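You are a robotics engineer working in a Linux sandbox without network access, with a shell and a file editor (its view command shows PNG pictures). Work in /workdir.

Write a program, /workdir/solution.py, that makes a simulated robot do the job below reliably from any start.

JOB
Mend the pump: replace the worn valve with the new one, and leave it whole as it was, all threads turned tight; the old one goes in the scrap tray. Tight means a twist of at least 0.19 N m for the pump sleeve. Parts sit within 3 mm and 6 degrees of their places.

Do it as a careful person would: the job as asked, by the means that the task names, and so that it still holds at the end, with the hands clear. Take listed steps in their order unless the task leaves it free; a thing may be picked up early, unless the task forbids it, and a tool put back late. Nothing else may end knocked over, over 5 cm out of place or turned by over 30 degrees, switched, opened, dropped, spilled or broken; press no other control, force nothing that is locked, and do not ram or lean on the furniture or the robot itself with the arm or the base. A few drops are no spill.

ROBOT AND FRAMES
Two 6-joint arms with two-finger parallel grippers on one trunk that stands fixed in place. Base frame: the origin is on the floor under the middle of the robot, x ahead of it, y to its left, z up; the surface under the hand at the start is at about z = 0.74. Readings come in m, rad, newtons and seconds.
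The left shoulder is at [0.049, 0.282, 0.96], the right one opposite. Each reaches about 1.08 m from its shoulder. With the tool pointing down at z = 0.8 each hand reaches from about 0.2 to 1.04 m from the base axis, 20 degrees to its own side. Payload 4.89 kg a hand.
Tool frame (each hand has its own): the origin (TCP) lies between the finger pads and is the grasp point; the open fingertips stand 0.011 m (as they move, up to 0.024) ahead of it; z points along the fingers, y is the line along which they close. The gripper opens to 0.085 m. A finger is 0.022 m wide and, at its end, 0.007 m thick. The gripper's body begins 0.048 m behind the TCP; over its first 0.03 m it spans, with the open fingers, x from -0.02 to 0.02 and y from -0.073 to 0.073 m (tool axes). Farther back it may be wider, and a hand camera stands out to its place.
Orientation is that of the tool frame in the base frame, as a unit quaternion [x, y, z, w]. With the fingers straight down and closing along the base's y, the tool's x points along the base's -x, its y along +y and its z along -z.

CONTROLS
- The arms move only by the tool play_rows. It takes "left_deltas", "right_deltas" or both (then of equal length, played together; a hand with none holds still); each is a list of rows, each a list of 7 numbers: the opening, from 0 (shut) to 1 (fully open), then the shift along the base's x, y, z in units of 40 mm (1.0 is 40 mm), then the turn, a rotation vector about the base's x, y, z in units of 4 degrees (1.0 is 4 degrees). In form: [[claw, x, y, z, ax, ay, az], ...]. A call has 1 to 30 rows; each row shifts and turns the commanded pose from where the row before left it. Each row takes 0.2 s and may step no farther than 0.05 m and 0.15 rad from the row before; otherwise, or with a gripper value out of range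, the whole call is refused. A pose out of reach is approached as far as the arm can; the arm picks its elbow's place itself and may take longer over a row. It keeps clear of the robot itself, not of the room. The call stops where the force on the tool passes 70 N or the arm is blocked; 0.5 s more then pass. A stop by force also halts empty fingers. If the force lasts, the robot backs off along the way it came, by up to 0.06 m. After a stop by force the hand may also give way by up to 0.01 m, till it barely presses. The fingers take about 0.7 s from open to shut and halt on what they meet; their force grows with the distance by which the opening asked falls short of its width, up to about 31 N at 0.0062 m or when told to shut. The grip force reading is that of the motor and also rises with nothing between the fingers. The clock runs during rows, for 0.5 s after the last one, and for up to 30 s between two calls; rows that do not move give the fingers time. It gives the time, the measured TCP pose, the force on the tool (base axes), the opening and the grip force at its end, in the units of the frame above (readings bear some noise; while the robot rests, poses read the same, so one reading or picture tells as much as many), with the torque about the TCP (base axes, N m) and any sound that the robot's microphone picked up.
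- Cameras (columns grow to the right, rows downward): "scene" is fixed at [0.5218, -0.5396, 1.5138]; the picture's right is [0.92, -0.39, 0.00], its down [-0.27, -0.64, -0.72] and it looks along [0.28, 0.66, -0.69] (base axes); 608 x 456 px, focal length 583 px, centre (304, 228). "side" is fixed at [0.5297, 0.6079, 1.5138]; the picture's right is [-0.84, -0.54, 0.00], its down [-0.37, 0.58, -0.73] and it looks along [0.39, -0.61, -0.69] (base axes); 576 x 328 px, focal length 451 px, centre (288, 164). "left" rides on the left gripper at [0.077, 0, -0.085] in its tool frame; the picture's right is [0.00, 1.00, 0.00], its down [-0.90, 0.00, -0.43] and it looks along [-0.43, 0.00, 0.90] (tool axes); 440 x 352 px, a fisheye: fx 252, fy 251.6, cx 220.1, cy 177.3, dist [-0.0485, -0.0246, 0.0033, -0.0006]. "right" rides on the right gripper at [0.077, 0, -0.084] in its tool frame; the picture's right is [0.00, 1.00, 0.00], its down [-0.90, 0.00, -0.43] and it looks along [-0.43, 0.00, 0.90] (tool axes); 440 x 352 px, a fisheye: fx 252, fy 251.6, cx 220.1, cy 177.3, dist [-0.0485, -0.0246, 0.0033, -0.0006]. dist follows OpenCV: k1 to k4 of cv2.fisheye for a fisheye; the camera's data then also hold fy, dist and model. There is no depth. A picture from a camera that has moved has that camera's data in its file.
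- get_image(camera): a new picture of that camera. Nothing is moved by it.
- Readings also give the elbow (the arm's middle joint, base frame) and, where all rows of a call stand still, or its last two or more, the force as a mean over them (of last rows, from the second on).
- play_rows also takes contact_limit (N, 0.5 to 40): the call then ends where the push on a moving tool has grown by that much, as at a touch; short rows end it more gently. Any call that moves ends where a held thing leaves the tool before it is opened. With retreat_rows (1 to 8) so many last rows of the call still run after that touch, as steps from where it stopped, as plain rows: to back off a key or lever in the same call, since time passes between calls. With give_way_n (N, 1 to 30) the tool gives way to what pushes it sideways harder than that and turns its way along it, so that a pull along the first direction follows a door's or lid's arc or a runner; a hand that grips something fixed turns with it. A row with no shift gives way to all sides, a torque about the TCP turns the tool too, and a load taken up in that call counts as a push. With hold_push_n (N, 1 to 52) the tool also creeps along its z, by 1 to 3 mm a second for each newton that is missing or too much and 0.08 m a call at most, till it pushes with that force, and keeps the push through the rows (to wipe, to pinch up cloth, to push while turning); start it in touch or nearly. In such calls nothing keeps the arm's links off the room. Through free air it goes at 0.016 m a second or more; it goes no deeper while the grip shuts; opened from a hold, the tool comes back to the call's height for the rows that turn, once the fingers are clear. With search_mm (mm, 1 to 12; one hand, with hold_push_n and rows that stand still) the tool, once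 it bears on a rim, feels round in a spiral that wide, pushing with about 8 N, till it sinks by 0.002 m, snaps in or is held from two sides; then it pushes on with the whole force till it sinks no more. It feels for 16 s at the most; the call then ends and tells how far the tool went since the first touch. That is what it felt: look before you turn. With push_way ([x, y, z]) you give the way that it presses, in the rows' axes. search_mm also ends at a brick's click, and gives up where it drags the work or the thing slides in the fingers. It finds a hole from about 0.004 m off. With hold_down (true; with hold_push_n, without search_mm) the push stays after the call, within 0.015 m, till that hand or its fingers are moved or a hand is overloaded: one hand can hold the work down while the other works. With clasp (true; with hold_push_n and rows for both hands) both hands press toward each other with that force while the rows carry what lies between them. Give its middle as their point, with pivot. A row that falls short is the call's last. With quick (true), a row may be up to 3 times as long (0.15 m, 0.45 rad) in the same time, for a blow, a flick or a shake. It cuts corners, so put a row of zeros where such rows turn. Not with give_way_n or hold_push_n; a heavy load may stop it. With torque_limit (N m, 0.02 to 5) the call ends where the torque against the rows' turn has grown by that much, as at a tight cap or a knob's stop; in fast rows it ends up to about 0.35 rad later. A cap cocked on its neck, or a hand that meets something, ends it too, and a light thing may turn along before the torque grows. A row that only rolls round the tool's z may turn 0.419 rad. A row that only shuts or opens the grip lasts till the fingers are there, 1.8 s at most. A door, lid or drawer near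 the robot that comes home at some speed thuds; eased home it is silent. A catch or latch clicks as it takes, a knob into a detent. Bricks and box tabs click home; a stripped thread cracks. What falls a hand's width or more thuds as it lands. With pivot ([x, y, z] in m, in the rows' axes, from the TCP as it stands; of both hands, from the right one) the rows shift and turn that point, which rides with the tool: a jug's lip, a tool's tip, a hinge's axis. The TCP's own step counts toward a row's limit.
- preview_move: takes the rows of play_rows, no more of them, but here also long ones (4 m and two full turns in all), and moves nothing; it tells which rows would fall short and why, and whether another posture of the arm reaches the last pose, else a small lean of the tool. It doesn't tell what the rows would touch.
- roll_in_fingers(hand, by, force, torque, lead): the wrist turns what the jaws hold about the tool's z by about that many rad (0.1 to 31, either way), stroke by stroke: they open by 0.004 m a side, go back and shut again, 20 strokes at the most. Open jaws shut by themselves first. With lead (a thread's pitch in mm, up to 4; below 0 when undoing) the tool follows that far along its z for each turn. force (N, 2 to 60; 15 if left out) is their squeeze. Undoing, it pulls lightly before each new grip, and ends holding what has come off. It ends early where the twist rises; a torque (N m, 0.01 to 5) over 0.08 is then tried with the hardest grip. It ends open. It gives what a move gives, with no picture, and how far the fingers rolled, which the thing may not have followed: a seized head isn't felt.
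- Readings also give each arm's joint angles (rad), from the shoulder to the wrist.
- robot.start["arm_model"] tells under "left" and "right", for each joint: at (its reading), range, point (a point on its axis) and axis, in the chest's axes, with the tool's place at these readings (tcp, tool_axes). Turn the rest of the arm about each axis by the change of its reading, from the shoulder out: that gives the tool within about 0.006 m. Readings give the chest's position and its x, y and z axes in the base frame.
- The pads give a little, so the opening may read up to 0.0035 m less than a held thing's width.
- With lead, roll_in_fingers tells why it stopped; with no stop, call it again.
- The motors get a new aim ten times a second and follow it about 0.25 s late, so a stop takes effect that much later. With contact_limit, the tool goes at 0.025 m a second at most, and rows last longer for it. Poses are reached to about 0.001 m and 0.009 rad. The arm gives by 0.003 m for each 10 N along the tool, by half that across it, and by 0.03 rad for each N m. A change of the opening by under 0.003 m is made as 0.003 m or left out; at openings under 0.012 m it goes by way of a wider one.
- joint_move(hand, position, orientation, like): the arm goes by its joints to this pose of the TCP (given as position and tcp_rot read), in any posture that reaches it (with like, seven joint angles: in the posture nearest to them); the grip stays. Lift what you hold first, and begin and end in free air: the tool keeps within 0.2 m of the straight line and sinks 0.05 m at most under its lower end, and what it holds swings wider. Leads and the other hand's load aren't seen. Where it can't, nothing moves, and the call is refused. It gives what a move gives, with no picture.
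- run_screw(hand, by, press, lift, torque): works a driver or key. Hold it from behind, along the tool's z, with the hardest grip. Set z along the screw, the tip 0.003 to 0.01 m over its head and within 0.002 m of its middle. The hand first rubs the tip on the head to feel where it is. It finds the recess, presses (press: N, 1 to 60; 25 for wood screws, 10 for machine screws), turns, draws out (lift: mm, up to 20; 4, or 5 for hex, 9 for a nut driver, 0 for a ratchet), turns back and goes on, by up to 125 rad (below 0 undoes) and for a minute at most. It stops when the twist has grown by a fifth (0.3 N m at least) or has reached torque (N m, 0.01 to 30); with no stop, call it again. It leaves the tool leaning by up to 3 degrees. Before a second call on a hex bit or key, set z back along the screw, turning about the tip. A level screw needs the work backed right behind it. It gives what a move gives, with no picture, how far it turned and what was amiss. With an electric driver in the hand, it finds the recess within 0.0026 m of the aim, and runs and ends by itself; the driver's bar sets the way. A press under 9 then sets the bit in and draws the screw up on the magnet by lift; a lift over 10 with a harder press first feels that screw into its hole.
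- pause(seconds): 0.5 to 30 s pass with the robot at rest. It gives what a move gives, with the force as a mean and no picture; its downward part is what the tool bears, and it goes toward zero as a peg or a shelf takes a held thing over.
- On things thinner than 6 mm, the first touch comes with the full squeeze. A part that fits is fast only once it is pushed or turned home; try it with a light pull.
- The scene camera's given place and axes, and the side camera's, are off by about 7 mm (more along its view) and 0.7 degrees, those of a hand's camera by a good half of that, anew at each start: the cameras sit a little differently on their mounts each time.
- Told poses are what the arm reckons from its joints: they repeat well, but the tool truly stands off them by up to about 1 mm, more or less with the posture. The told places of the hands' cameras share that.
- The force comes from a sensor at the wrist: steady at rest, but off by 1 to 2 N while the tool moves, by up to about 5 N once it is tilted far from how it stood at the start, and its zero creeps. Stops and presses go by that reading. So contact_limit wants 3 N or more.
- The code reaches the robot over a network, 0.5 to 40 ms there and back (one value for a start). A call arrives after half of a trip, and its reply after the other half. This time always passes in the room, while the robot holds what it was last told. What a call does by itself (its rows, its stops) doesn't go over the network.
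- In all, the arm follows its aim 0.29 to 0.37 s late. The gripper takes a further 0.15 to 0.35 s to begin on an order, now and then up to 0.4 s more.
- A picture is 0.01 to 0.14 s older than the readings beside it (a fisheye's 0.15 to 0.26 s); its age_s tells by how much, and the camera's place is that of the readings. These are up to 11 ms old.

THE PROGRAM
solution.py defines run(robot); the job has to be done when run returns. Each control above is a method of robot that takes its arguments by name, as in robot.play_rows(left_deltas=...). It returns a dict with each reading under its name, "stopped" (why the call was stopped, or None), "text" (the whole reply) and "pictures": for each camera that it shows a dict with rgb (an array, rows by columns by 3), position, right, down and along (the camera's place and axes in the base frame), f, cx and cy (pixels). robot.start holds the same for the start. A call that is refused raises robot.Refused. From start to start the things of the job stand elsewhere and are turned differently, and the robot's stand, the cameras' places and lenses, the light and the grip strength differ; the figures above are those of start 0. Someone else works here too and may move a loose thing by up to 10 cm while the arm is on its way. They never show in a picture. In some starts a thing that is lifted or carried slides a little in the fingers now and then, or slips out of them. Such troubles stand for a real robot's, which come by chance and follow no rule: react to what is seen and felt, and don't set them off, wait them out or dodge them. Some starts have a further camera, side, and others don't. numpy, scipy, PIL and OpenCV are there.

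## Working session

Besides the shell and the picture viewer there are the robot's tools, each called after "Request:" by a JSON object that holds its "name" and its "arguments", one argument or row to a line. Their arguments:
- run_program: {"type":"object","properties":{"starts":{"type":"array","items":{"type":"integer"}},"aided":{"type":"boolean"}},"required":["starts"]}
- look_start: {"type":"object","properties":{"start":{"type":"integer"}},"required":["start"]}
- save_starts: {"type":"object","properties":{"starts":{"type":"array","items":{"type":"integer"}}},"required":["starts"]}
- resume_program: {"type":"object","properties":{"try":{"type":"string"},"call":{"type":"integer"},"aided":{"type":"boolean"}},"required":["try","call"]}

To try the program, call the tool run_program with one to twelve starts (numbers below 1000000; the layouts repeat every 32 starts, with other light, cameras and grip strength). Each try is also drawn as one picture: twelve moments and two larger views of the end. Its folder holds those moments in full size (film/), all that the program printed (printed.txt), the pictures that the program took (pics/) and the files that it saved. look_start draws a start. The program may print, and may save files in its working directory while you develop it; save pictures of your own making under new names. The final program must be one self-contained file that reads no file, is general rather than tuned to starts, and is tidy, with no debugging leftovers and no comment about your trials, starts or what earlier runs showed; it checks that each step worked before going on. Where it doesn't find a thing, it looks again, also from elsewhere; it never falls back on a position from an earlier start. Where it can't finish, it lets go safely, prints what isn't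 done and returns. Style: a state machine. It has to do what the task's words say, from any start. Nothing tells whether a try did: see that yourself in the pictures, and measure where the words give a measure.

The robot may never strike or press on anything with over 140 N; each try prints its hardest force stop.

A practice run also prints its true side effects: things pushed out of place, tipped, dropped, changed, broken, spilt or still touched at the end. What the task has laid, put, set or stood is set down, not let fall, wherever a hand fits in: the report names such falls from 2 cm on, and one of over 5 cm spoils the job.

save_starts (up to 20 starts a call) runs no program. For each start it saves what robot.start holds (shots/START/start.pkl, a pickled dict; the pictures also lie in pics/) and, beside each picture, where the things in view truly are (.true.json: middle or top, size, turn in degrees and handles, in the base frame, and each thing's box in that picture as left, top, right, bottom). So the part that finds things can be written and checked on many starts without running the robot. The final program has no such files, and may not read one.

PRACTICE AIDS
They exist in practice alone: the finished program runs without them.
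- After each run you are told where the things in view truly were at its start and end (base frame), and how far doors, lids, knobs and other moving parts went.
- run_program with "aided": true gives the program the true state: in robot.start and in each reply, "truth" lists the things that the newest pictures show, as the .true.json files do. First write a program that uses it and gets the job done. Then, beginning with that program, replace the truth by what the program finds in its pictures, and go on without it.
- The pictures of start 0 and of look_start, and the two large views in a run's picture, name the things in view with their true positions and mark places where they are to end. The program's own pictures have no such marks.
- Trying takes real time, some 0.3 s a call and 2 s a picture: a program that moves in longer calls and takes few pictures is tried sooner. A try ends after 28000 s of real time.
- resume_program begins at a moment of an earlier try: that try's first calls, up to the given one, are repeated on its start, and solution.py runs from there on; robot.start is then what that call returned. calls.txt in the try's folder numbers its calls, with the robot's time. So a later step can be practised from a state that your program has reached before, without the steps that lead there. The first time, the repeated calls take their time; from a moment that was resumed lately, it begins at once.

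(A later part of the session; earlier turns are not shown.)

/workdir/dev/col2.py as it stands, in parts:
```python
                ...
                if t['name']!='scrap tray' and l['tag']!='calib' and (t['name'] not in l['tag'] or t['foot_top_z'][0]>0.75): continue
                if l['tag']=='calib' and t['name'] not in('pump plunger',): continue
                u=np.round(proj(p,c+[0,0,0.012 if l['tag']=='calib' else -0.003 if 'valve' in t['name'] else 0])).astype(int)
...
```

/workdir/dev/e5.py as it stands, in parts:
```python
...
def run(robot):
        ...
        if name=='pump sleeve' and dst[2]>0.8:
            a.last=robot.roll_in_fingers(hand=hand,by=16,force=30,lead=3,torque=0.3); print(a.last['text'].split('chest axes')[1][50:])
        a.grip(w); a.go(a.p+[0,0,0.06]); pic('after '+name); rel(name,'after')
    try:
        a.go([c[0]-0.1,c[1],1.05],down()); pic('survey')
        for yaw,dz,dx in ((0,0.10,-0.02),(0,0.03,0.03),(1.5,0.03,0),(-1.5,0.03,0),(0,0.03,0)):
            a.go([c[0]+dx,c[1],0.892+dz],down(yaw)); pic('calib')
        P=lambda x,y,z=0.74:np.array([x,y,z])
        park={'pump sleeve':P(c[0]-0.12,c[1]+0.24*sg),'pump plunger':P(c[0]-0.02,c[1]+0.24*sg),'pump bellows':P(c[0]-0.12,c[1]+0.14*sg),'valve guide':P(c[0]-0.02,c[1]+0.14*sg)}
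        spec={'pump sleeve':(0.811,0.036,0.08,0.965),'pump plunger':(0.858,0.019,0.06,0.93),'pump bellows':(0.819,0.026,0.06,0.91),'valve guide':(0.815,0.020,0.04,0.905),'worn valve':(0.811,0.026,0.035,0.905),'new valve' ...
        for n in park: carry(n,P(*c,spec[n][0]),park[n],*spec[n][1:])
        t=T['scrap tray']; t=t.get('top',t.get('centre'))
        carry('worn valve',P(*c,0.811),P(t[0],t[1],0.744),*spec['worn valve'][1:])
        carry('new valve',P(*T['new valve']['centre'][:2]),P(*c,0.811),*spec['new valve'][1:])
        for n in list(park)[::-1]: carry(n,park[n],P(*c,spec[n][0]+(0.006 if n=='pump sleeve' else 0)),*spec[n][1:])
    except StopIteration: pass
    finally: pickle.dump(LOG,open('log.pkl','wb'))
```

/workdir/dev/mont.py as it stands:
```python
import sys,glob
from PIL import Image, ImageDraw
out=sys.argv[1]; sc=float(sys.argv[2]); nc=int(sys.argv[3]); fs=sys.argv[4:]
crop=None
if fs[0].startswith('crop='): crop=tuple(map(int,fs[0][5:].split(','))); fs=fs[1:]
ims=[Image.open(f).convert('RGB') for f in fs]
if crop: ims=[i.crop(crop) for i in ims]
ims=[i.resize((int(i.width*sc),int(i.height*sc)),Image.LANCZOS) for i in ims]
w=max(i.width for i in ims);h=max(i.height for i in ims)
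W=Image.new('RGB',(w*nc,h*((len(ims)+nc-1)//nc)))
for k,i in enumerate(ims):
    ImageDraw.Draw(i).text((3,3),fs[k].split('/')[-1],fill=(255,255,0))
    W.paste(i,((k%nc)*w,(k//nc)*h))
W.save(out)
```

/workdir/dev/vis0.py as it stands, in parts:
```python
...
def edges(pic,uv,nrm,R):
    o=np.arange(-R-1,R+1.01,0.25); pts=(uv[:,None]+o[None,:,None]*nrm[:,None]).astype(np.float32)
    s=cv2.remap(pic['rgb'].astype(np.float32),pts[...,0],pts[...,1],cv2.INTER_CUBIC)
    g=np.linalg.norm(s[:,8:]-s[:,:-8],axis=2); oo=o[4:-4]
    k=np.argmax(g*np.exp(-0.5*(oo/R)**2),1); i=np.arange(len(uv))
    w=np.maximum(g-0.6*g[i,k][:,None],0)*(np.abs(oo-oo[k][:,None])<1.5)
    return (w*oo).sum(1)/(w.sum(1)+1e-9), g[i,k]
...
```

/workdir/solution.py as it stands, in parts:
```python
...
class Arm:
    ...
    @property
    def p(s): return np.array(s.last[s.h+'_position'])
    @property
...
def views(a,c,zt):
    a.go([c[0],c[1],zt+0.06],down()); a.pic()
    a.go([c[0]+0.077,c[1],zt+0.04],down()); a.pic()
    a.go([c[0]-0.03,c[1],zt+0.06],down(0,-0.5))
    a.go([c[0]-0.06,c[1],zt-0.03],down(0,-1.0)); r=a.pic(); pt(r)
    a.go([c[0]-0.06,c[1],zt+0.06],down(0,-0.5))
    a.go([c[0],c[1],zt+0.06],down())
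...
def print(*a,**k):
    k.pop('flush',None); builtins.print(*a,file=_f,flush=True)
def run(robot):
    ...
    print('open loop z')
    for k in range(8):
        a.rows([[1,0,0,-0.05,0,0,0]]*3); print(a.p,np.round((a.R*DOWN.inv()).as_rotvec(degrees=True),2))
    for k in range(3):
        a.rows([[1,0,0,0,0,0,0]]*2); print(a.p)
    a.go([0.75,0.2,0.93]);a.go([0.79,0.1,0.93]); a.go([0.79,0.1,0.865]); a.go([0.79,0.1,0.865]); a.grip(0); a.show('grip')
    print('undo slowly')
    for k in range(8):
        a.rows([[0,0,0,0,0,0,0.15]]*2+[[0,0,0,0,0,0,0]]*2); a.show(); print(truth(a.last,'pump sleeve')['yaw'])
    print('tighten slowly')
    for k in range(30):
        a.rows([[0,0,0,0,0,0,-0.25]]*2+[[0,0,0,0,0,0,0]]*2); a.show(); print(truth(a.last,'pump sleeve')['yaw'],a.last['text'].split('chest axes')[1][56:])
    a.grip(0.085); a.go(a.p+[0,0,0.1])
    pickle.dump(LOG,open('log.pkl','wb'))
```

```bash
cd /workdir && cat > src/core.py <<'E'
"""Mend the carboy pump: swap its worn valve for the new one and put it together again.

The job is a state machine (Job). It keeps a model of the bench (Bench), which it fills
from pictures (View) and uses to plan clear moves for the arms (Arm).
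"""
from collections import Counter
from dataclasses import dataclass, replace

import cv2
import numpy as np
from scipy.spatial.transform import Rotation

TABLE_Z = 0.74
UP = np.array([0.0, 0.0, 1.0])
LEVEL = np.eye(3)


def turn(vector):
    return Rotation.from_rotvec(vector).as_matrix()


def unit(vectors):
    return vectors / np.linalg.norm(vectors, axis=-1, keepdims=True)


def heading(angle):
    return np.array([np.cos(angle), np.sin(angle), 0.0])


def tipped(yaw, tilt):
    """Axes whose z leans from the vertical by tilt, toward the heading yaw."""
    return turn(UP * yaw) @ turn([0, tilt, 0])


def apart(a, b):
    """Distance in the table's plane."""
    return np.linalg.norm(np.asarray(a)[..., :2] - np.asarray(b)[..., :2], axis=-1)


def grid(*axes):
    return np.stack(np.meshgrid(*axes, indexing="ij"), -1).reshape(-1, len(axes))


def ring(radius, z, count=12):
    return np.array([radius * heading(2 * np.pi * k / count) + UP * z for k in range(count)])


def frame(half_x, half_y, z):
    """Points round a rectangle."""
    points = grid(*[np.linspace(-1, 1, 5)] * 2, [1])
    return points[np.abs(points[:, :2]).max(1) == 1] * [half_x, half_y, z]


# ------------------------------------------------------------------ shapes

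def slab(half_x, half_y, corner, low, high, edge=0.0):
    """The signed distance to a box with rounded corners and edges."""
    def distance(p):
        a, b = np.abs(p[..., 0]) - half_x + corner, np.abs(p[..., 1]) - half_y + corner
        side = np.hypot(np.maximum(a, 0), np.maximum(b, 0)) + np.minimum(np.maximum(a, b), 0) - corner + edge
        lid = np.abs(p[..., 2] - (low + high) / 2) - (high - low) / 2 + edge
        return np.hypot(np.maximum(side, 0), np.maximum(lid, 0)) + np.minimum(np.maximum(side, lid), 0) - edge
    return distance


def disc(radius, low, high, edge=0.0):
    return slab(radius, radius, radius, low, high, edge)


def tent(half_x, half_y, height):
    def distance(p):
        slope = (np.abs(p[..., 1]) * height + (p[..., 2] - height) * half_y) / np.hypot(height, half_y)
        return np.maximum(np.maximum(slope, -p[..., 2]), np.abs(p[..., 0]) - half_x)
    return distance


def hollow(outer, inner):
    return lambda p: np.maximum(outer(p), -inner(p))


@dataclass(eq=False)
class Solid:
    """A union of pieces at a place. Its origin is the middle of its foot; span is its bounding radius."""
    pieces: list
    height: float
    span: float
    place: np.ndarray = None
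    axes: np.ndarray = None

    def at(self, place, axes=LEVEL):
        return replace(self, place=np.array(place, float), axes=axes)

    @property
    def axis(self):
        return self.axes[:, 2]

    @property
    def tilt(self):
        return np.arccos(np.clip(self.axis[2], -1, 1))

    @property
    def azimuth(self):
        return np.arctan2(self.axis[1], self.axis[0])

    @property
    def middle(self):
        return self.place + self.axis * self.height / 2

    def distance(self, points):
        local = (points - self.place) @ self.axes
        return np.min([piece(local) for piece in self.pieces], axis=0)

    def miss(self, eye, rays, rounds=6):
        """The angle by which each ray passes the (convex) pieces; negative where it hits one."""
        start, ways = (eye - self.place) @ self.axes, rays @ self.axes
        best, rows, steps = np.full(len(rays), np.inf), np.arange(len(rays)), np.linspace(-1, 1, 7)
        for piece in self.pieces:
            depth, reach = rays @ (self.middle - eye), self.span
            for _ in range(rounds):
                depths = depth[:, None] + reach * steps
                values = piece(start + depths[..., None] * ways[:, None])
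                nearest = values.argmin(1)
                depth, reach = depths[rows, nearest], reach / 3
            best = np.minimum(best, values[rows, nearest] / np.maximum(depth, 0.02))
        return best


@dataclass(eq=False)
class Part:
    """A loose, round part of the pump."""
    name: str
    steps: list     # its outside as discs: radius, low, high, rounding of the edges
    seat: float     # the height of its foot over the table, when it is in the pump
    width: float    # its width where it is gripped
    grip: float     # the height of that grip over its foot
    rim: float      # the opening at which the fingertips bear on its top
    colour: str = None

    def __post_init__(self):
        self.height, self.radius = self.steps[-1][2], self.steps[0][0]
        self.solid = Solid([disc(*step) for step in self.steps], self.height, np.hypot(self.radius, self.height / 2))
        self.hull = np.vstack([ring(radius, z, 16) for radius, *ends, _ in self.steps for z in ends])
        self.opening = min(0.085, self.width + 0.025)
        self.lying_tilt = np.pi / 2 + np.arctan2(self.radius - self.steps[-1][0], self.height - self.steps[0][2])

    def resting(self, spot, axes=LEVEL):
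        """The part with its middle over a spot and its lowest point at that spot's height."""
        return self.solid.at(spot - axes[:, 2] * [1, 1, 0] * self.height / 2 - UP * (self.hull @ axes[2]).min(), axes)


VALVE_STEPS = [(0.013, 0, 0.004, 0.0005), (0.005, 0, 0.034, 0.0005)]
WORN = Part("worn valve", VALVE_STEPS, 0.071, 0.010, 0.026, 0.0)
NEW = Part("new valve", VALVE_STEPS, 0.071, 0.010, 0.026, 0.0, "red")
GUIDE = Part("valve guide", [(0.0195, 0, 0.004, 0.0005), (0.0105, 0, 0.028, 0.0005)], 0.075, 0.021, 0.020, 0.014)
BELLOWS = Part("pump bellows", [(0.0185, 0, 0.046, 0.001)], 0.079, 0.038, 0.026, 0.024)
PLUNGER = Part("pump plunger", [(0.023, 0, 0.013, 0.001), (0.018, 0, 0.034, 0.0015)], 0.118, 0.0365, 0.021, 0.014, "blue")
SLEEVE = Part("pump sleeve", [(0.028, 0, 0.062, 0.002)], 0.071, 0.056, 0.036, 0.043)

PLATE = Solid([slab(0.0542, 0.0742, 0.0025, 0, 0.018)], 0.018, 0.093)
BODY = Solid([disc(0.04, 0, 0.062, 0.004), disc(0.03, 0, 0.071), disc(0.0245, 0, 0.087)], 0.087, 0.06)
SPOUT = Solid([slab(0.066, 0.008, 0.008, 0, 0.075)], 0.075, 0.08)
KNOB = Solid([disc(0.0178, 0, 0.019, 0.0015), disc(0.0189, -0.0001, 0.0001)], 0.019, 0.03)
TRAY = Solid([hollow(slab(0.065, 0.05, 0.01, 0, 0.022), slab(0.056, 0.041, 0.005, 0.004, 0.05))], 0.022, 0.085)
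LEAFLET = Solid([tent(0.21, 0.0965, 0.265)], 0.265, 0.27)
TRAY_FLOOR = 0.004
KNOB_FOOT = SLEEVE.seat + SLEEVE.height

# What should be seen where, for a thing standing at the origin: points and a score for each colour.
PUMP_LOOKS = [(ring(0.006, 0.142, 4), {"blue": 2}), (ring(0.012, 0.095, 4), {"pale": 1, "green": -2}),
              (ring(0.047, 0.018, 8), {"wood": 1, "green": -2}), (ring(0.11, 0, 8), {"green": 1})]
PLATE_LOOKS = [(frame(0.05, 0.07, 0.018), {"green": -1}), (frame(0.064, 0.084, 0.01), {"wood": -1})]
SPOUT_LOOKS = [(grid(np.arange(0.06, 0.11, 0.005), [0], [0.062]), {"pale": 1})]
TRAY_LOOKS = [(np.vstack([frame(0.058, 0.043, 0.02), frame(0.03, 0.02, 0.01)]), {"yellow": 1, "green": -1}),
              (frame(0.076, 0.061, 0.01), {"yellow": -1})]
LEAFLET_LOOKS = [(np.vstack([frame(0.205, 0.095 * (1 - up), 0.26 * up) for up in (0.02, 0.5, 0.98)]), {"pale": 1, "green": -4}),
                 (frame(0.225, 0.11, 0), {"green": 1})]


def fingertip(width):
    """How far the fingertips stand ahead of the TCP at this opening."""
    return np.interp(width, [0.02, 0.038, 0.056, 0.07, 0.085], [0.024, 0.0225, 0.0196, 0.016, 0.011])


def finger_spheres(width):
    """Both fingers as spheres (x, y, z, radius) in the tool frame."""
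    tip = fingertip(width)
    finger = np.vstack([
        grid([-0.0073, 0, 0.0073], [width / 2 + 0.0036], tip - np.arange(0.0036, 0.04, 0.0055), [0.0038]),
        grid([-0.007, 0.007], [width / 2 + 0.009], [tip - 0.026, tip - 0.035], [0.007]),
        grid([-0.009, 0.009], [width / 2 + 0.016], [tip - 0.045], [0.012]),
        grid([-0.009, 0.009], [width / 3 + 0.032], [tip - 0.06], [0.012]),
        grid([-0.009, 0.009], [width / 5 + 0.044], [tip / 2 - 0.061], [0.013]),
        grid([-0.009, 0.009], [width / 12 + 0.054], [-0.075], [0.014]),
        grid([-0.009, 0.009], [0.014], [-0.066], [0.018])])
    return np.vstack([finger, finger * [1, -1, 1, 1]])


HAND_SPHERES = np.array([[0, 0, -0.1, 0.04], [0, 0, -0.14, 0.04], [0, 0, -0.18, 0.042], [0, 0, -0.24, 0.055],
                         [-0.045, 0, -0.11, 0.022], [0.055, 0, -0.115, 0.016], [0.083, 0, -0.097, 0.024]])
CAMERA_PLACE, CAMERA_WAY = np.array([0.077, 0, -0.085]), np.array([-0.43, 0, 0.9])


# ------------------------------------------------------------------ pictures

class View:
    """A picture with its camera model and its pixels sorted by colour."""

    def __init__(self, picture, arm=None):
        self.rgb = picture["rgb"].astype(np.float32)
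        self.size = np.array(self.rgb.shape[1::-1])
        self.focal = np.array([picture["f"], picture.get("fy", picture["f"])])
        self.centre = np.array([picture["cx"], picture["cy"]])
        self.angles = np.linspace(0, 1.3, 600)
        if picture.get("model") == "fisheye":
            self.radii = self.angles * np.polyval([*picture["dist"][::-1], 1], self.angles ** 2)
        else:
            self.radii = np.tan(self.angles)
        u, _, vt = np.linalg.svd([picture["right"], picture["down"], picture["along"]])
        self.told = np.array(picture["position"]), u @ vt
        self.eye, self.axes = self.pose(arm.mount if arm else np.zeros(6))
        self.hidden = self.blind_spots(arm)
        self.sort_colours()

    def pose(self, mount):
        """The camera's place and axes, given the error of its mount (shift and turn)."""
        eye, axes = self.told
        return eye + mount[:3] @ axes, turn(mount[3:]) @ axes

    def project(self, points):
        q = (points - self.eye) @ self.axes.T
        off = np.hypot(q[..., 0], q[..., 1]) + 1e-9
        radius = np.interp(np.arctan2(off, q[..., 2]), self.angles, self.radii, right=50)
        return self.centre + self.focal * q[..., :2] * (radius / off)[..., None]

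    def bearings(self, pixels):
        q = (pixels - self.centre) / self.focal
        radius = np.linalg.norm(q, axis=-1, keepdims=True) + 1e-9
        angle = np.interp(radius, self.radii, self.angles)
        return np.concatenate([q / radius * np.sin(angle), np.cos(angle)], -1)

    def rays(self, pixels):
        return self.bearings(pixels) @ self.axes

    def on_level(self, pixels, z):
        rays = self.rays(pixels)
        return self.eye + rays * (z - self.eye[2]) / np.minimum(rays[..., 2:], -1e-3)

    def sample(self, image, points):
        """The image's values where these points show; zero where they don't."""
        columns, rows = np.moveaxis(np.clip(np.rint(self.project(points)).astype(int), 0, self.size - 1), -1, 0)
        return image[rows, columns] * ~self.hidden[rows, columns]

    def blind_spots(self, arm):
        """The pixels at the picture's rim and, for a hand's camera, behind the fingers."""
        def spot(pixel, radius, value):
            cv2.circle(mask, np.rint(pixel).astype(int).tolist(), round(radius), value, -1)

        mask = np.full(self.rgb.shape[:2], arm is not None, np.uint8)
        if arm:
            spot(self.centre, 0.9 * self.focal[0], 0)
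            for *centre, radius in finger_spheres(arm.width):
                centre = arm.place + arm.axes @ centre
                spot(self.project(centre), self.focal[0] * radius / np.linalg.norm(centre - self.eye) + 3, 1)
        return np.pad(mask[3:-3, 3:-3], 3, constant_values=1) > 0

    def sort_colours(self):
        """Colours are taken relative to the table's green, which cancels the camera's cast."""
        smooth = np.log(cv2.GaussianBlur(self.rgb, (0, 0), 0.7) + 4)
        red, blue, light = smooth[..., 0] - smooth[..., 1], smooth[..., 2] - smooth[..., 1], smooth[..., 1]
        top = grid(np.arange(0.45, 1.15, 0.01), np.arange(-0.6, 0.6, 0.01), [TABLE_Z])
        samples = np.stack([self.sample(channel, top) for channel in (red, blue, light)], 1)
        green = samples[(samples[:, 0] < -0.12) & (samples[:, 1] < -0.03) & (samples[:, 1] > -0.55)]
        table = np.median(green, axis=0) if len(green) > 20 else [-0.33, -0.26, 4.95]
        red, blue, light = red - table[0], blue - table[1], light - table[2]
        self.light = light
        self.green = (red < 0.19) & (red > -0.16) & (np.abs(blue) < 0.17) & (red + blue < 0.22) & (light > -1.3)
        self.wood = (red > 0.43) & (red < 0.85) & (blue > -0.35) & (blue < -0.02) & (light > -0.85)
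        self.yellow = (blue < -0.35) & (red > 0.2) & (light > -0.9)
        self.red = red > 0.95
        self.blue = (blue > 0.28) & (blue - red > 0.2)
        self.pale = (red > 0.2) & (red < 0.48) & (blue > -0.02) & (blue < 0.36) & (light > -0.6)
        self.ground = self.green | self.wood | self.yellow

    def pixels(self, mask, near=None):
        """The visible pixels of a mask, or only those about a solid."""
        pixels = np.argwhere(mask & ~self.hidden)[:, ::-1]
        return pixels[self.within(near, self.rays(pixels), 0.015)] if near else pixels

    def within(self, solid, rays, slack):
        offset = solid.middle - self.eye
        return rays @ unit(offset) > np.sqrt(max(0, 1 - (solid.span + slack) ** 2 / (offset @ offset)))

    def covered(self, solids, rays, slack=0.012):
        """Which rays hit one of the solids, or pass it by less than an angle."""
        hit = np.zeros(len(rays), bool)
        for solid in solids:
            near = self.within(solid, rays, 0.01) & ~hit
            hit[near] = solid.miss(self.eye, rays[near], 4) < slack
        return hit

    def outline(self, inside, outside, near, others=()):
        """Bearings, finer than a pixel, of the border between two masks about a solid."""
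        body = cv2.GaussianBlur(inside.astype(np.float32), (0, 0), 1.2)
        filled = (body > 0.5).astype(np.uint8)
        pixels = self.pixels(filled > cv2.erode(filled, cv2.getStructuringElement(cv2.MORPH_CROSS, (3, 3))), near)
        pixels = pixels[~self.covered(others, self.rays(pixels))]
        if not len(pixels):
            return np.zeros((0, 3))
        x, y = pixels.T
        outward = unit(np.stack([body[y, x - 1] - body[y, x + 1], body[y - 1, x] - body[y + 1, x]], 1) + 1e-9)
        steps = np.linspace(-2.5, 3.5, 13)
        across = (pixels[:, None] + steps[:, None] * outward[:, None]).astype(np.float32)
        backed = cv2.remap((outside & ~self.hidden).astype(np.uint8), across[:, -2:], None, cv2.INTER_NEAREST).all(1)
        colours = cv2.remap(self.rgb, across, None, cv2.INTER_LINEAR)
        colours -= colours[:, -2:].mean(1, keepdims=True)
        change = colours[:, :2].mean(1, keepdims=True)
        share = np.clip((colours * change).sum(-1) / ((change ** 2).sum(-1) + 1), 0, 1)
        depth = steps[0] - 0.25 + 0.5 * share.sum(1)
        return self.bearings(pixels + depth[:, None] * outward)[backed]

    def errors(self, solid, outline, mount=None):
        """How many pixels each point of an outline lies outside the solid."""
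        eye, axes = (self.eye, self.axes) if mount is None else self.pose(mount)
        return solid.miss(eye, outline @ axes) * self.focal[0]


def solve(errors, spread, scales):
    """Robust least squares. errors(x) gives pixels; x is expected within about +-spread of zero."""
    spread = np.array(spread, float)
    x, size = np.zeros(len(spread)), len(spread)
    for scale in scales:
        now = errors(x * spread)
        slopes = np.stack([(errors((x + 0.05 * step) * spread) - now) / 0.05 for step in np.eye(size)], 1)
        weighted = slopes.T / (1 + (now / scale) ** 2) ** 2 / 4
        x -= np.linalg.solve(weighted @ slopes + np.eye(size), weighted @ now + x)
    return x * spread


def vote(views, looks, poses):
    """For each pose (x, y, yaw) on the table, how well the views agree with a thing's looks."""
    total = np.zeros(len(poses))
    cos, sin = np.cos(poses[:, 2:]), np.sin(poses[:, 2:])
    for points, scores in looks:
        x, y, z = points.T
        world = np.stack(np.broadcast_arrays(poses[:, :1] + cos * x - sin * y, poses[:, 1:2] + sin * x + cos * y, TABLE_Z + z), -1)
        for view in views:
            total += view.sample(sum(score * getattr(view, colour) for colour, score in scores.items()), world).mean(1)
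    return total


def best_pose(views, looks, spots, step, yaw_step):
    """The place and axes, near one of the spots, that suit a thing's looks best, and the best view's score."""
    yaws = np.arange(0, np.pi, yaw_step) if yaw_step else [0.0]
    poses = np.array([[x, y, yaw] for x, y in spots for yaw in yaws])
    for shrink in (2, 4, 8, 16):
        scores = vote(views, looks, poses)
        best = poses[scores > scores.max() - 1e-6]
        best = best[len(best) // 2]
        poses = best + grid(*[np.arange(-3, 4)] * 3) * [step, step, yaw_step] / shrink
    return np.array([*best[:2], TABLE_Z]), turn(UP * best[2]), max(vote([view], looks, best[None])[0] for view in views)
E
cat > src/bench.py <<'E'


# ------------------------------------------------------------------ the bench

class Bench:
    """What is known to stand where."""
    CELL = 0.01
    XS, YS = np.arange(0.25, 1.5, CELL), np.arange(-0.9, 0.9, CELL)
    CELLS = grid(XS, YS, [TABLE_Z])

    def __init__(self):
        self.seen_bare = np.zeros(len(self.CELLS), bool)
        self.pump = self.plate = self.spout = self.tray = self.leaflet = None
        self.stack = [WORN, GUIDE, BELLOWS, PLUNGER, SLEEVE]
        self.loose = {}

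    def seated(self, part):
        return part.solid.at(self.pump + UP * part.seat)

    def stack_top(self):
        return TABLE_Z + max([BODY.height] + [part.seat + part.height for part in self.stack])

    def uprights(self, skip=None):
        """All that stands up from the ground, which is the table, the plate and the tray."""
        solids = [self.leaflet, self.spout] + [solid for part, solid in self.loose.items() if part is not skip]
        if self.pump is not None:
            solids += [BODY.at(self.pump)] + [self.seated(part) for part in self.stack if part is not skip]
        return [solid for solid in solids if solid]

    def obstacles(self, skip=None):
        return self.uprights(skip) + [solid for solid in (self.plate, self.tray) if solid]

    def note_bare(self, view):
        self.seen_bare |= view.sample(view.green, self.CELLS)

    def maps(self):
        """For each cell, how far it lies inside the bare table top, and inside the table's edge."""
        bare = self.seen_bare.reshape(len(self.XS), len(self.YS)).astype(np.uint8)
        bare = cv2.morphologyEx(bare, cv2.MORPH_OPEN, np.ones((5, 5), np.uint8))
        _, labels = cv2.connectedComponents(bare)
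        bare = (labels == 1 + np.bincount(labels.ravel(), minlength=2)[1:].argmax()).astype(np.uint8)
        top = np.zeros_like(bare)
        if bare.any():
            cv2.fillConvexPoly(top, cv2.convexHull(cv2.findNonZero(bare)), 1)
        return [self.CELL * cv2.distanceTransform(np.pad(mask, 1), cv2.DIST_L2, 3)[1:-1, 1:-1] for mask in (bare, top)]

    def on_table(self, points):
        index = np.rint((points[:, :2] - self.CELLS[0, :2]) / self.CELL).astype(int)
        index = np.clip(index, 0, [len(self.XS) - 1, len(self.YS) - 1])
        return self.maps()[1][index[:, 0], index[:, 1]] > 1.5 * self.CELL

    def free_spots(self, arm, skip=None):
        """Spots of bare table with room round them, the handiest first."""
        bare, top = (distances.ravel() for distances in self.maps())
        spots = self.CELLS[(bare > 0.05) & (top > 0.08)]
        room = np.min([solid.distance(spots + UP * 0.01) - (0.04 if solid is self.leaflet else 0)
                       for solid in self.obstacles(skip)], axis=0)
        reach = apart(spots, arm.base)
        cost = apart(spots, self.pump) + 3 * np.maximum(reach - 0.8, 0) + 3 * np.maximum(0.55 - reach, 0)
        order = np.argsort(cost + 6 * np.maximum(0.08 - room, 0))
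        chosen = []
        for spot in spots[order[room[order] > 0.05]]:
            if all(apart(spot, other) > 0.04 for other in chosen):
                chosen.append(spot)
            if len(chosen) == 12:
                break
        return chosen

    def find_furniture(self, views):
        """Place the pump, the tray and the leaflet, as far as the views show them."""
        def spots(step):
            cells = grid(np.arange(0.35, 1.4, step), np.arange(-0.8, 0.8, step), [TABLE_Z])
            return cells[self.on_table(cells), :2]

        if not len(spots(0.03)):
            return
        place, _, score = best_pose(views, PUMP_LOOKS, spots(0.012), 0.012, 0)
        self.pump = place if score > 2.8 else None
        place, axes, score = best_pose(views, TRAY_LOOKS, spots(0.03), 0.03, 0.5)
        self.tray = TRAY.at(place, axes) if score > 0.5 else None
        place, axes, score = best_pose(views, LEAFLET_LOOKS, spots(0.04), 0.04, 0.2)
        self.leaflet = LEAFLET.at(place, axes) if score > 0.8 else None

    def find_tray(self, view):
        """Place the tray anew, near where it was; tell whether the view shows it."""
        spots = self.tray.place[:2] + grid(*[np.arange(-0.15, 0.151, 0.02)] * 2)
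        place, axes, score = best_pose([view], TRAY_LOOKS, spots, 0.02, 0.4)
        if score > 0.45:
            self.tray = TRAY.at(place, axes)
        return score > 0.45

    def measure_pump(self, views, arm):
        """Fit the pump's axis and the error of the camera's mount together; tell whether they fit."""
        pump = self.pump
        _, axes, _ = best_pose(views, PLATE_LOOKS, [pump[:2]], 0.004, 0.1)
        knob, plate = KNOB.at(pump + UP * KNOB_FOOT), PLATE.at(pump, axes)
        outlines = [(view, view.outline(view.blue, ~view.blue, knob)[::2], view.outline(view.wood, view.green, plate)[::3])
                    for view in views]

        def solids(x):
            return knob.at(knob.place + [*x[6:8], 0]), plate.at(pump + [*x[6:8], 0] + [*x[8:10], 0], axes @ turn(UP * x[10]))

        def errors(x):
            return np.concatenate([view.errors(solid, outline, x[:6])
                                   for view, *both in outlines for solid, outline in zip(solids(x), both)])

        x = solve(errors, [0.004] * 3 + [0.008] * 3 + [0.01] * 2 + [0.002] * 2 + [0.1], [30, 15, 8, 4, 2, 1.5, 1, 1, 1])
        fitting = np.abs(errors(x)) < 1
        knob, self.plate = solids(x)
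        self.pump = knob.place - UP * KNOB_FOOT
        if fitting.sum() < 60 * len(views) or fitting.mean() < 0.7:
            return False
        arm.mount = x[:6]
        for view in views:
            view.eye, view.axes = view.pose(arm.mount)
        yaws = np.arange(-np.pi, np.pi, 0.02)
        yaw = yaws[np.argmax(vote(views, SPOUT_LOOKS, grid(self.pump[:1], self.pump[1:2], yaws)))]
        self.spout = SPOUT.at(self.pump + 0.066 * heading(yaw), turn(UP * yaw))
        return True

    def strays(self, view, part):
        """Where the view shows a patch that may be the part and that nothing else explains."""
        odd = cv2.morphologyEx((~view.ground).astype(np.uint8), cv2.MORPH_OPEN, np.ones((3, 3), np.uint8))
        pixels = view.pixels(odd > 0)
        level = TABLE_Z + part.height / 3
        pixels = pixels[self.on_table(view.on_level(pixels, level))]
        pixels = pixels[~view.covered(self.uprights(part), view.rays(pixels))]
        odd[:] = 0
        odd[pixels[:, 1], pixels[:, 0]] = 1
        _, labels, stats, centres = cv2.connectedComponentsWithStats(cv2.morphologyEx(odd, cv2.MORPH_OPEN, np.ones((3, 3), np.uint8)))
        found = []
        for label in 1 + np.flatnonzero(stats[1:, cv2.CC_STAT_AREA] > 15):
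            middle = view.on_level(centres[label], level)
            area = stats[label, cv2.CC_STAT_AREA] * (np.linalg.norm(middle - view.eye) / view.focal[0]) ** 2
            size = area / (np.pi * part.radius ** 2)
            if 0.35 < size < 3 and self.right_colour(view, labels == label, part):
                found.append((abs(np.log(size / 1.3)), middle))
        return [middle for _, middle in sorted(found, key=lambda pair: pair[0])]

    @staticmethod
    def right_colour(view, where, part):
        return all((getattr(view, colour)[where].mean() > 0.3) == (colour == part.colour) for colour in ("red", "blue"))

    def fit_part(self, views, part, guesses, spread):
        """The best of the guesses, fitted to the part's outline in the views, or None if none fits.

        spread tells how far a guess may be off: across the table, in height, in azimuth and in tilt.
        """
        others = self.uprights(part)
        outlines = [(view, view.outline(~view.ground, view.ground, guesses[0], others)) for view in views]
        if min(len(outline) for _, outline in outlines) < 20:
            return None

        def errors(solid):
            return np.concatenate([view.errors(solid, outline) for view, outline in outlines])

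        def fitted(guess):
            def moved(x):
                axes = tipped(guess.azimuth + x[3], guess.tilt + x[4])
                return guess.at(guess.middle + x[:3] - axes[:, 2] * part.height / 2, axes)
            return moved(solve(lambda x: errors(moved(x)), [spread[0], *spread], [12, 6, 3, 2, 1.5, 1, 1]))

        best = min(map(fitted, guesses), key=lambda solid: np.minimum(np.abs(errors(solid)), 3).sum())
        return best if all(self.agrees(view, part, best) for view in views) else None

    def agrees(self, view, part, solid):
        """Whether the part, placed so, fills its place in the view and has ground round it."""
        pixels = view.pixels(np.indices(view.hidden.shape).sum(0) % 2 == 0, solid)
        pixels = pixels[~view.covered(self.uprights(part), view.rays(pixels))]
        errors = solid.miss(view.eye, view.rays(pixels), 4) * view.focal[0]
        inside, around = (tuple(pixels[chosen, ::-1].T) for chosen in (errors < -1, (errors > 2) & (errors < 5)))
        if min(len(inside[0]), len(around[0])) < 15:
            return False
        return view.ground[inside].mean() < 0.15 and view.ground[around].mean() > 0.7 and self.right_colour(view, inside, part)

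    def track(self, view, part):
        """Place the part anew, near where it was; tell whether the view shows it there."""
        known = self.loose[part]
        lying = 0.3 < known.tilt < np.pi - 0.3
        solid = self.fit_part([view], part, [known], [0.004, 1e-5, 0.1 if lying else 1e-4, 1e-4])
        if solid:
            self.loose[part] = solid
        return solid is not None

    def identify(self, views, part, middle):
        """Place the part near a point, standing, lying or upside down; tell whether it is there."""
        spot = np.array([*middle[:2], self.ground_height(middle)])
        postures = [(0, 0), (0, np.pi)] + [(azimuth, part.lying_tilt) for azimuth in np.arange(8) * np.pi / 4]
        solid = self.fit_part(views, part, [part.resting(spot, tipped(*posture)) for posture in postures], [0.01, 0.005, 0.4, 0.1])
        if solid and abs(np.sin(solid.tilt)) < 0.2:
            spot = np.array([*solid.middle[:2], self.ground_height(solid.middle)])
            upright = part.resting(spot, tipped(0, np.pi * round(solid.tilt / np.pi)))
            solid = self.fit_part(views[-1:], part, [upright], [0.004, 1e-5, 1e-4, 1e-4]) or solid
        if solid:
            self.loose[part] = solid
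        return solid is not None

    def ground_height(self, point):
        if self.plate.distance(np.array([*point[:2], self.plate.middle[2]])) < 0:
            return TABLE_Z + PLATE.height
        return TABLE_Z + (TRAY_FLOOR if self.in_tray(point, 0) else 0)

    def in_tray(self, point, slack):
        return (np.abs((point - self.tray.place) @ self.tray.axes)[:2] < np.array([0.056, 0.041]) - slack).all()

    def gone(self, view):
        """The loose parts in whose places the view shows bare table."""
        return [part for part, solid in self.loose.items()
                if view.sample(view.green, solid.middle + ring(0.004, 0, 6)).all()]
E
cat > dev/build.py <<'E'
import sys
files=['src/core.py','src/bench.py','src/arm.py','src/job.py']
import os
s=''.join(open(f).read() for f in files if os.path.exists(f))
open('dev/sol.py','w').write(s)
for extra in sys.argv[1:]: s+='\n\n'+open(extra).read()
if os.path.exists('src/job.py'): open('solution.py','w').write(s)
E
cat > dev/t_survey.py <<'E'
import sys,pickle,time,glob,json; sys.path[:0]=['dev']
from sol import *
from types import SimpleNamespace as NS
def arm_of(S,h): return NS(mount=np.zeros(6),place=np.array(S[h+'_position']),axes=Rotation.from_quat(S[h+'_tcp_rot']).as_matrix(),width=S[h+'_gripper_width'])
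ims=[]
for s in map(int,sys.argv[1:]):
    S=pickle.load(open(f'shots/{s}/start.pkl','rb')); t0=time.time()
    T={}
    for f in glob.glob(f'shots/{s}/pics/*.true.json'):
        for t in json.load(open(f))['things']: T[t['name']]=t
    V=[View(p,arm_of(S,c) if c in('left','right') else None) for c,p in S['pictures'].items() if c!='side']
    b=Bench(); [b.note_bare(v) for v in V]; b.find_furniture(V)
    g=lambda n: np.array(T[n].get('centre',T[n].get('top'))[:2])
    sc=lambda L,so,yaw=True: round(max(vote([v],L,np.array([[*so.place[:2],np.arctan2(so.axes[1,0],so.axes[0,0])]]))[0] for v in V),2) if so else None
    print(s,'pump',None if b.pump is None else (np.round(apart(b.pump,g('pump sleeve'))*1000),sc(PUMP_LOOKS,BODY.at(b.pump))),'tray',b.tray and (np.round(apart(b.tray.place,g('scrap tray'))*1000),sc(TRAY_LOOKS,b.tray)),'leaf',b.leaflet and (np.round(b.leaflet.place[:2],3),round(np.degrees(np.arctan2(b.leaflet.axes[1,0],b.leaflet.axes[0,0]))),sc(LEAFLET_LOOKS,b.leaflet)),'%.1fs'%(time.time()-t0),flush=True)
    v=V[0]; im=v.rgb.astype(np.uint8).copy()
    if b.leaflet:
        P=np.array([[-.21,-.0965,0],[.21,-.0965,0],[.21,0,.265],[-.21,0,.265],[-.21,-.0965,0],[-.21,.0965,0],[-.21,0,.265],[.21,0,.265],[.21,.0965,0],[.21,-.0965,0]])@b.leaflet.axes.T+b.leaflet.place
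        cv2.polylines(im,[np.rint(v.project(P)).astype(np.int32)],False,(255,0,255),2)
    top=b.maps()[1].ravel()
    for u in v.project(b.CELLS[(top>0)&(top<0.015)]): cv2.circle(im,np.rint(u).astype(int).tolist(),1,(255,255,0),-1)
    ims.append(cv2.resize(im,(304,228),interpolation=cv2.INTER_AREA))
while len(ims)%4: ims.append(ims[0]*0)
cv2.imwrite('view/s%s.png'%sys.argv[1],np.vstack([np.hstack(ims[i:i+4]) for i in range(0,len(ims),4)])[...,::-1])
E
python3 dev/build.py; (python3 dev/t_survey.py $(seq 0 15) > /tmp/a.txt 2>&1 &  python3 dev/t_survey.py $(seq 16 31) > /tmp/b.txt 2>&1; wait); cat /tmp/a.txt /tmp/b.txt | sed 's/np.float64//g;s/array//g'; python3 dev/mont.py view/m.png 0.8 2 view/s0.png view/s16.png
```

```text
0 pump ((8.0), (4.5)) tray ((4.0), (0.97)) leaf (([1.145, 0.15 ]), 96, (1.31)) 0.7s
1 pump ((21.0), (4.5)) tray ((14.0), (0.94)) leaf (([1.095, 0.255]), 74, (1.21)) 0.6s
2 pump ((8.0), (4.62)) tray ((10.0), (0.94)) leaf (([1.13, 0.19]), 95, (0.98)) 0.7s
3 pump ((10.0), (4.5)) tray ((7.0), (0.94)) leaf (([1.12, 0.1 ]), 92, (0.96)) 0.7s
4 pump ((4.0), (4.38)) tray ((4.0), (0.84)) leaf None 0.7s
5 pump ((23.0), (4.25)) tray ((10.0), (1.0)) leaf (([1.23, 0.28]), 173, (1.25)) 0.7s
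6 pump ((9.0), (3.62)) tray ((5.0), (1.0)) leaf (([1.18 , 0.315]), 1, (1.31)) 0.6s
7 pump ((10.0), (4.5)) tray ((5.0), (0.97)) leaf (([1.125, 0.045]), 85, (1.02)) 0.7s
8 pump ((13.0), (4.38)) tray ((18.0), (0.78)) leaf (([1.27 , 0.145]), -1, (1.29)) 0.7s
9 pump ((3.0), (4.5)) tray ((8.0), (0.53)) leaf (([1.17 , 0.525]), 69, (1.06)) 0.7s
10 pump ((10.0), (4.5)) tray ((7.0), (0.81)) leaf (([1.195, 0.17 ]), 89, (1.21)) 0.7s
11 pump ((9.0), (4.62)) tray ((28.0), (0.59)) leaf (([1.035, 0.075]), 83, (0.92)) 0.7s
12 pump ((5.0), (4.75)) tray ((6.0), (1.0)) leaf (([1.2  , 0.085]), 0, (0.96)) 0.7s
13 pump ((15.0), (4.38)) tray ((3.0), (0.97)) leaf (([1.225, 0.185]), 0, (1.29)) 0.7s
14 pump ((10.0), (4.5)) tray ((4.0), (0.97)) leaf (([1.185, 0.175]), 9, (1.15)) 0.6s
15 pump ((6.0), (4.38)) tray ((3.0), (0.94)) leaf (([1.265, 0.035]), 175, (1.27)) 0.7s
16 pump ((9.0), (4.5)) tray ((2.0), (1.0)) leaf None 0.7s
17 pump ((4.0), (3.75)) tray ((8.0), (0.94)) leaf (([1.235, 0.105]), -1, (1.35)) 0.7s
18 pump ((8.0), (4.38)) tray ((8.0), (1.0)) leaf (([ 0.42, -0.54]), 44, (1.0)) 0.7s
19 pump ((9.0), (4.38)) tray ((7.0), (1.0)) leaf (([ 1.15 , -0.005]), 86, (1.52)) 0.7s
20 pump ((11.0), (4.12)) tray ((3.0), (0.84)) leaf (([1.2 , 0.16]), 7, (1.29)) 0.7s
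21 pump ((17.0), (4.12)) tray ((0.0), (1.0)) leaf (([1.17, 0.2 ]), 168, (0.98)) 0.7s
22 pump ((12.0), (4.5)) tray ((4.0), (1.0)) leaf (([1.15, 0.07]), 95, (1.21)) 0.7s
23 pump ((7.0), (4.62)) tray ((8.0), (0.84)) leaf (([1.065, 0.22 ]), 95, (1.23)) 0.7s
24 pump ((6.0), (4.75)) tray ((9.0), (0.78)) leaf None 0.7s
25 pump ((2.0), (4.38)) tray ((5.0), (0.84)) leaf (([1.25, 0.14]), -6, (1.1)) 0.7s
26 pump ((8.0), (4.38)) tray ((13.0), (1.0)) leaf (([1.145, 0.25 ]), 83, (1.17)) 0.7s
27 pump ((10.0), (4.38)) tray ((9.0), (1.0)) leaf (([1.21 , 0.145]), 14, (1.38)) 0.7s
28 pump ((14.0), (4.75)) tray ((8.0), (0.91)) leaf (([1.225, 0.12 ]), 90, (1.35)) 0.7s
29 pump ((12.0), (4.62)) tray ((8.0), (0.97)) leaf (([1.3 , 0.23]), 14, (1.31)) 0.7s
30 pump ((13.0), (4.38)) tray ((9.0), (1.0)) leaf (([1.19, 0.24]), 46, (1.08)) 0.7s
31 pump ((29.0), (3.75)) tray ((6.0), (0.78)) leaf (([1.09, 0.1 ]), 72, (0.96)) 0.8s
```

View /workdir/view/s0.png

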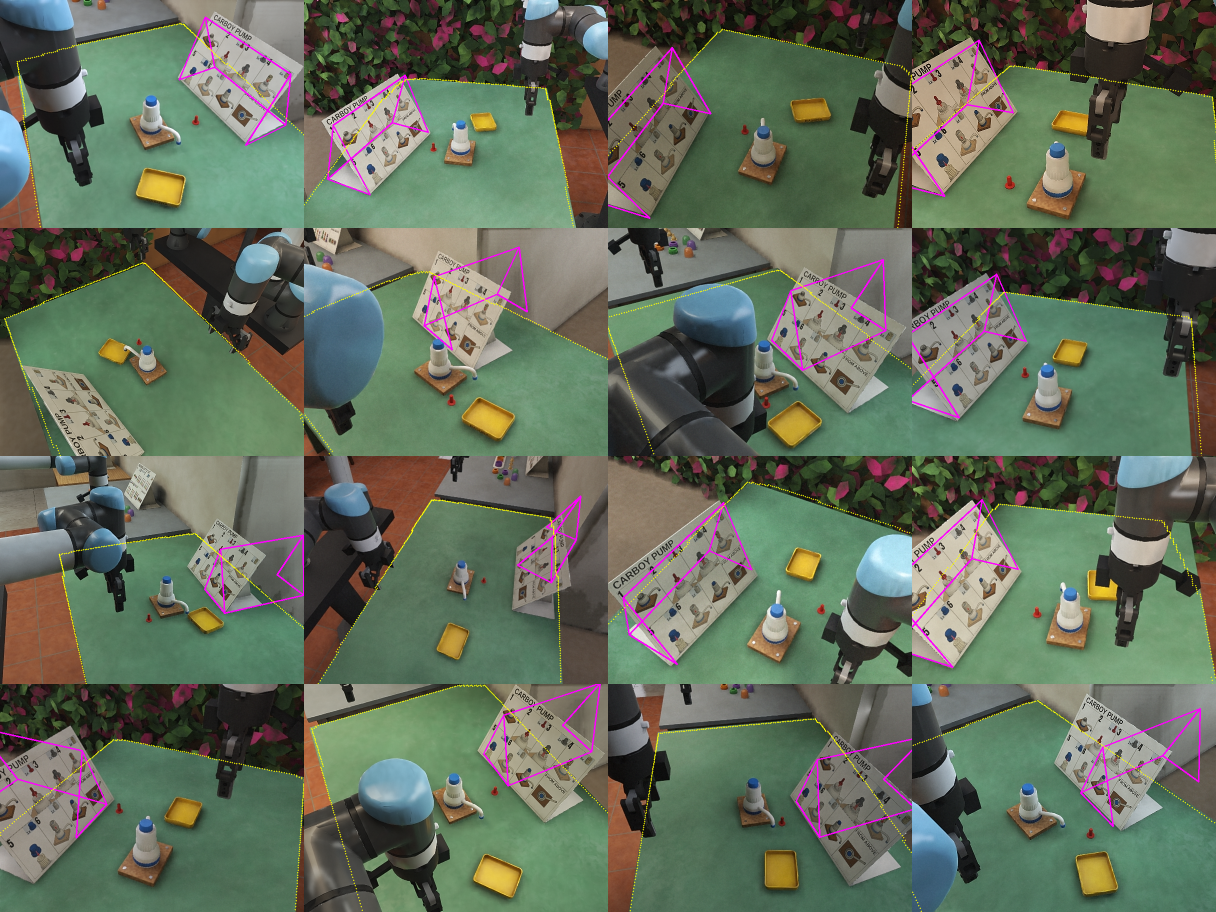

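```bash
cd /workdir && cat > /tmp/t.py <<'E'
import sys,pickle,glob; sys.path[:0]=['dev']
from sol import *
S=pickle.load(open('shots/0/start.pkl','rb')); v=View(S['pictures']['scene'])
np.set_printoptions(precision=3,suppress=True)
P={k:v.on_level(np.array(u,float),z) for k,u,z in (('TL',(430,24),1.005),('TR',(604,130),1.005),('BR',(493,284),.74),('BL',(356,156),.74),('back',(570,245),.74))}
e=unit(P['BL']-P['BR']); n=np.cross(e,UP); o=(P['BL']+P['BR'])/2
for k,p in P.items(): print(k,p,(p-o)@e,(p-o)@n)
LT={}
for f in sorted(glob.glob('runs/00[78]*/log.pkl')):
    for l in pickle.load(open(f,'rb')):
        for t in l['truth']:
            if t['name']=='pump leaflet' and 'centre' in t: LT[int(f.split('start')[1].split('/')[0])%32]=(t['centre'],t['yaw'],t['size'])
print(LT); pickle.dump(LT,open('dev/leaf.pkl','wb'))
ims=[]
for s,c in ((0,'scene'),(9,'scene'),(18,'scene'),(18,'side'),(18,'left'),(18,'right')):
    S=pickle.load(open(f'shots/{s}/start.pkl','rb')); ims.append(cv2.resize(S['pictures'][c]['rgb'],(560,420)))
cv2.imwrite('view/m.png',np.vstack([np.hstack(ims[:3]),np.hstack(ims[3:])])[...,::-1])
E
python3 /tmp/t.py
```

```text
TL [1.181 0.38  1.005] 0.21085157015971187 0.1544309352737297
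TR [ 1.231 -0.036  1.005] -0.20771527674366197 0.15061703256398515
BR [ 1.082 -0.06   0.74 ] -0.2124042282189865 -2.337344576485951e-18
BL [1.028 0.361 0.74 ] 0.2124042282189865 2.337344576485951e-18
back [ 1.271 -0.037  0.74 ] -0.213904335946321 0.18998295954581104
{1: ([1.098, 0.253, 0.873], -107.0, [0.42, 0.193, 0.265]), 11: ([1.036, 0.082, 0.873], -98.0, [0.42, 0.193, 0.265]), 12: ([1.075, 0.183, 0.873], -92.0, [0.42, 0.193, 0.265]), 16: ([0.981, -0.006, 0.873], -79.0, [0.42, 0.193, 0.265]), 3: ([1.109, 0.097, 0.873], -91.0, [0.42, 0.193, 0.265]), 4: ([1.067, 0.346, 0.873], -82.0, [0.42, 0.193, 0.265]), 6: ([1.068, 0.217, 0.873], -86.0, [0.42, 0.193, 0.265]), 9: ([1.103, 0.264, 0.873], -88.0, [0.42, 0.193, 0.265]), 0: ([1.133, 0.139, 0.873], -84.0, [0.42, 0.193, 0.265]), 13: ([1.114, 0.101, 0.873], -85.0, [0.42, 0.193, 0.265]), 14: ([1.078, 0.063, 0.873], -81.0, [0.42, 0.193, 0.265]), 17: ([1.119, 0.136, 0.873], -91.0, [0.42, 0.193, 0.265]), 2: ([1.129, 0.19, 0.873], -85.0, [0.42, 0.193, 0.265]), 20: ([1.077, 0.089, 0.873], -86.0, [0.42, 0.193, 0.265]), 5: ([1.109, 0.277, 0.873], -99.0, [0.42, 0.193, 0.265]), 25: ([1.116, 0.067, 0.873], -94.0, [0.42, 0.193, 0.265]), 7: ([1.09, 0.054, 0.873], -98.0, [0.42, 0.193, 0.265]), 8: ([1.167, 0.27, 0.873], -92.0, [0.42, 0.193, 0.265]), 27: ([1.077, 0.175, 0.873], -71.0, [0.42, 0.193, 0.265])}
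```

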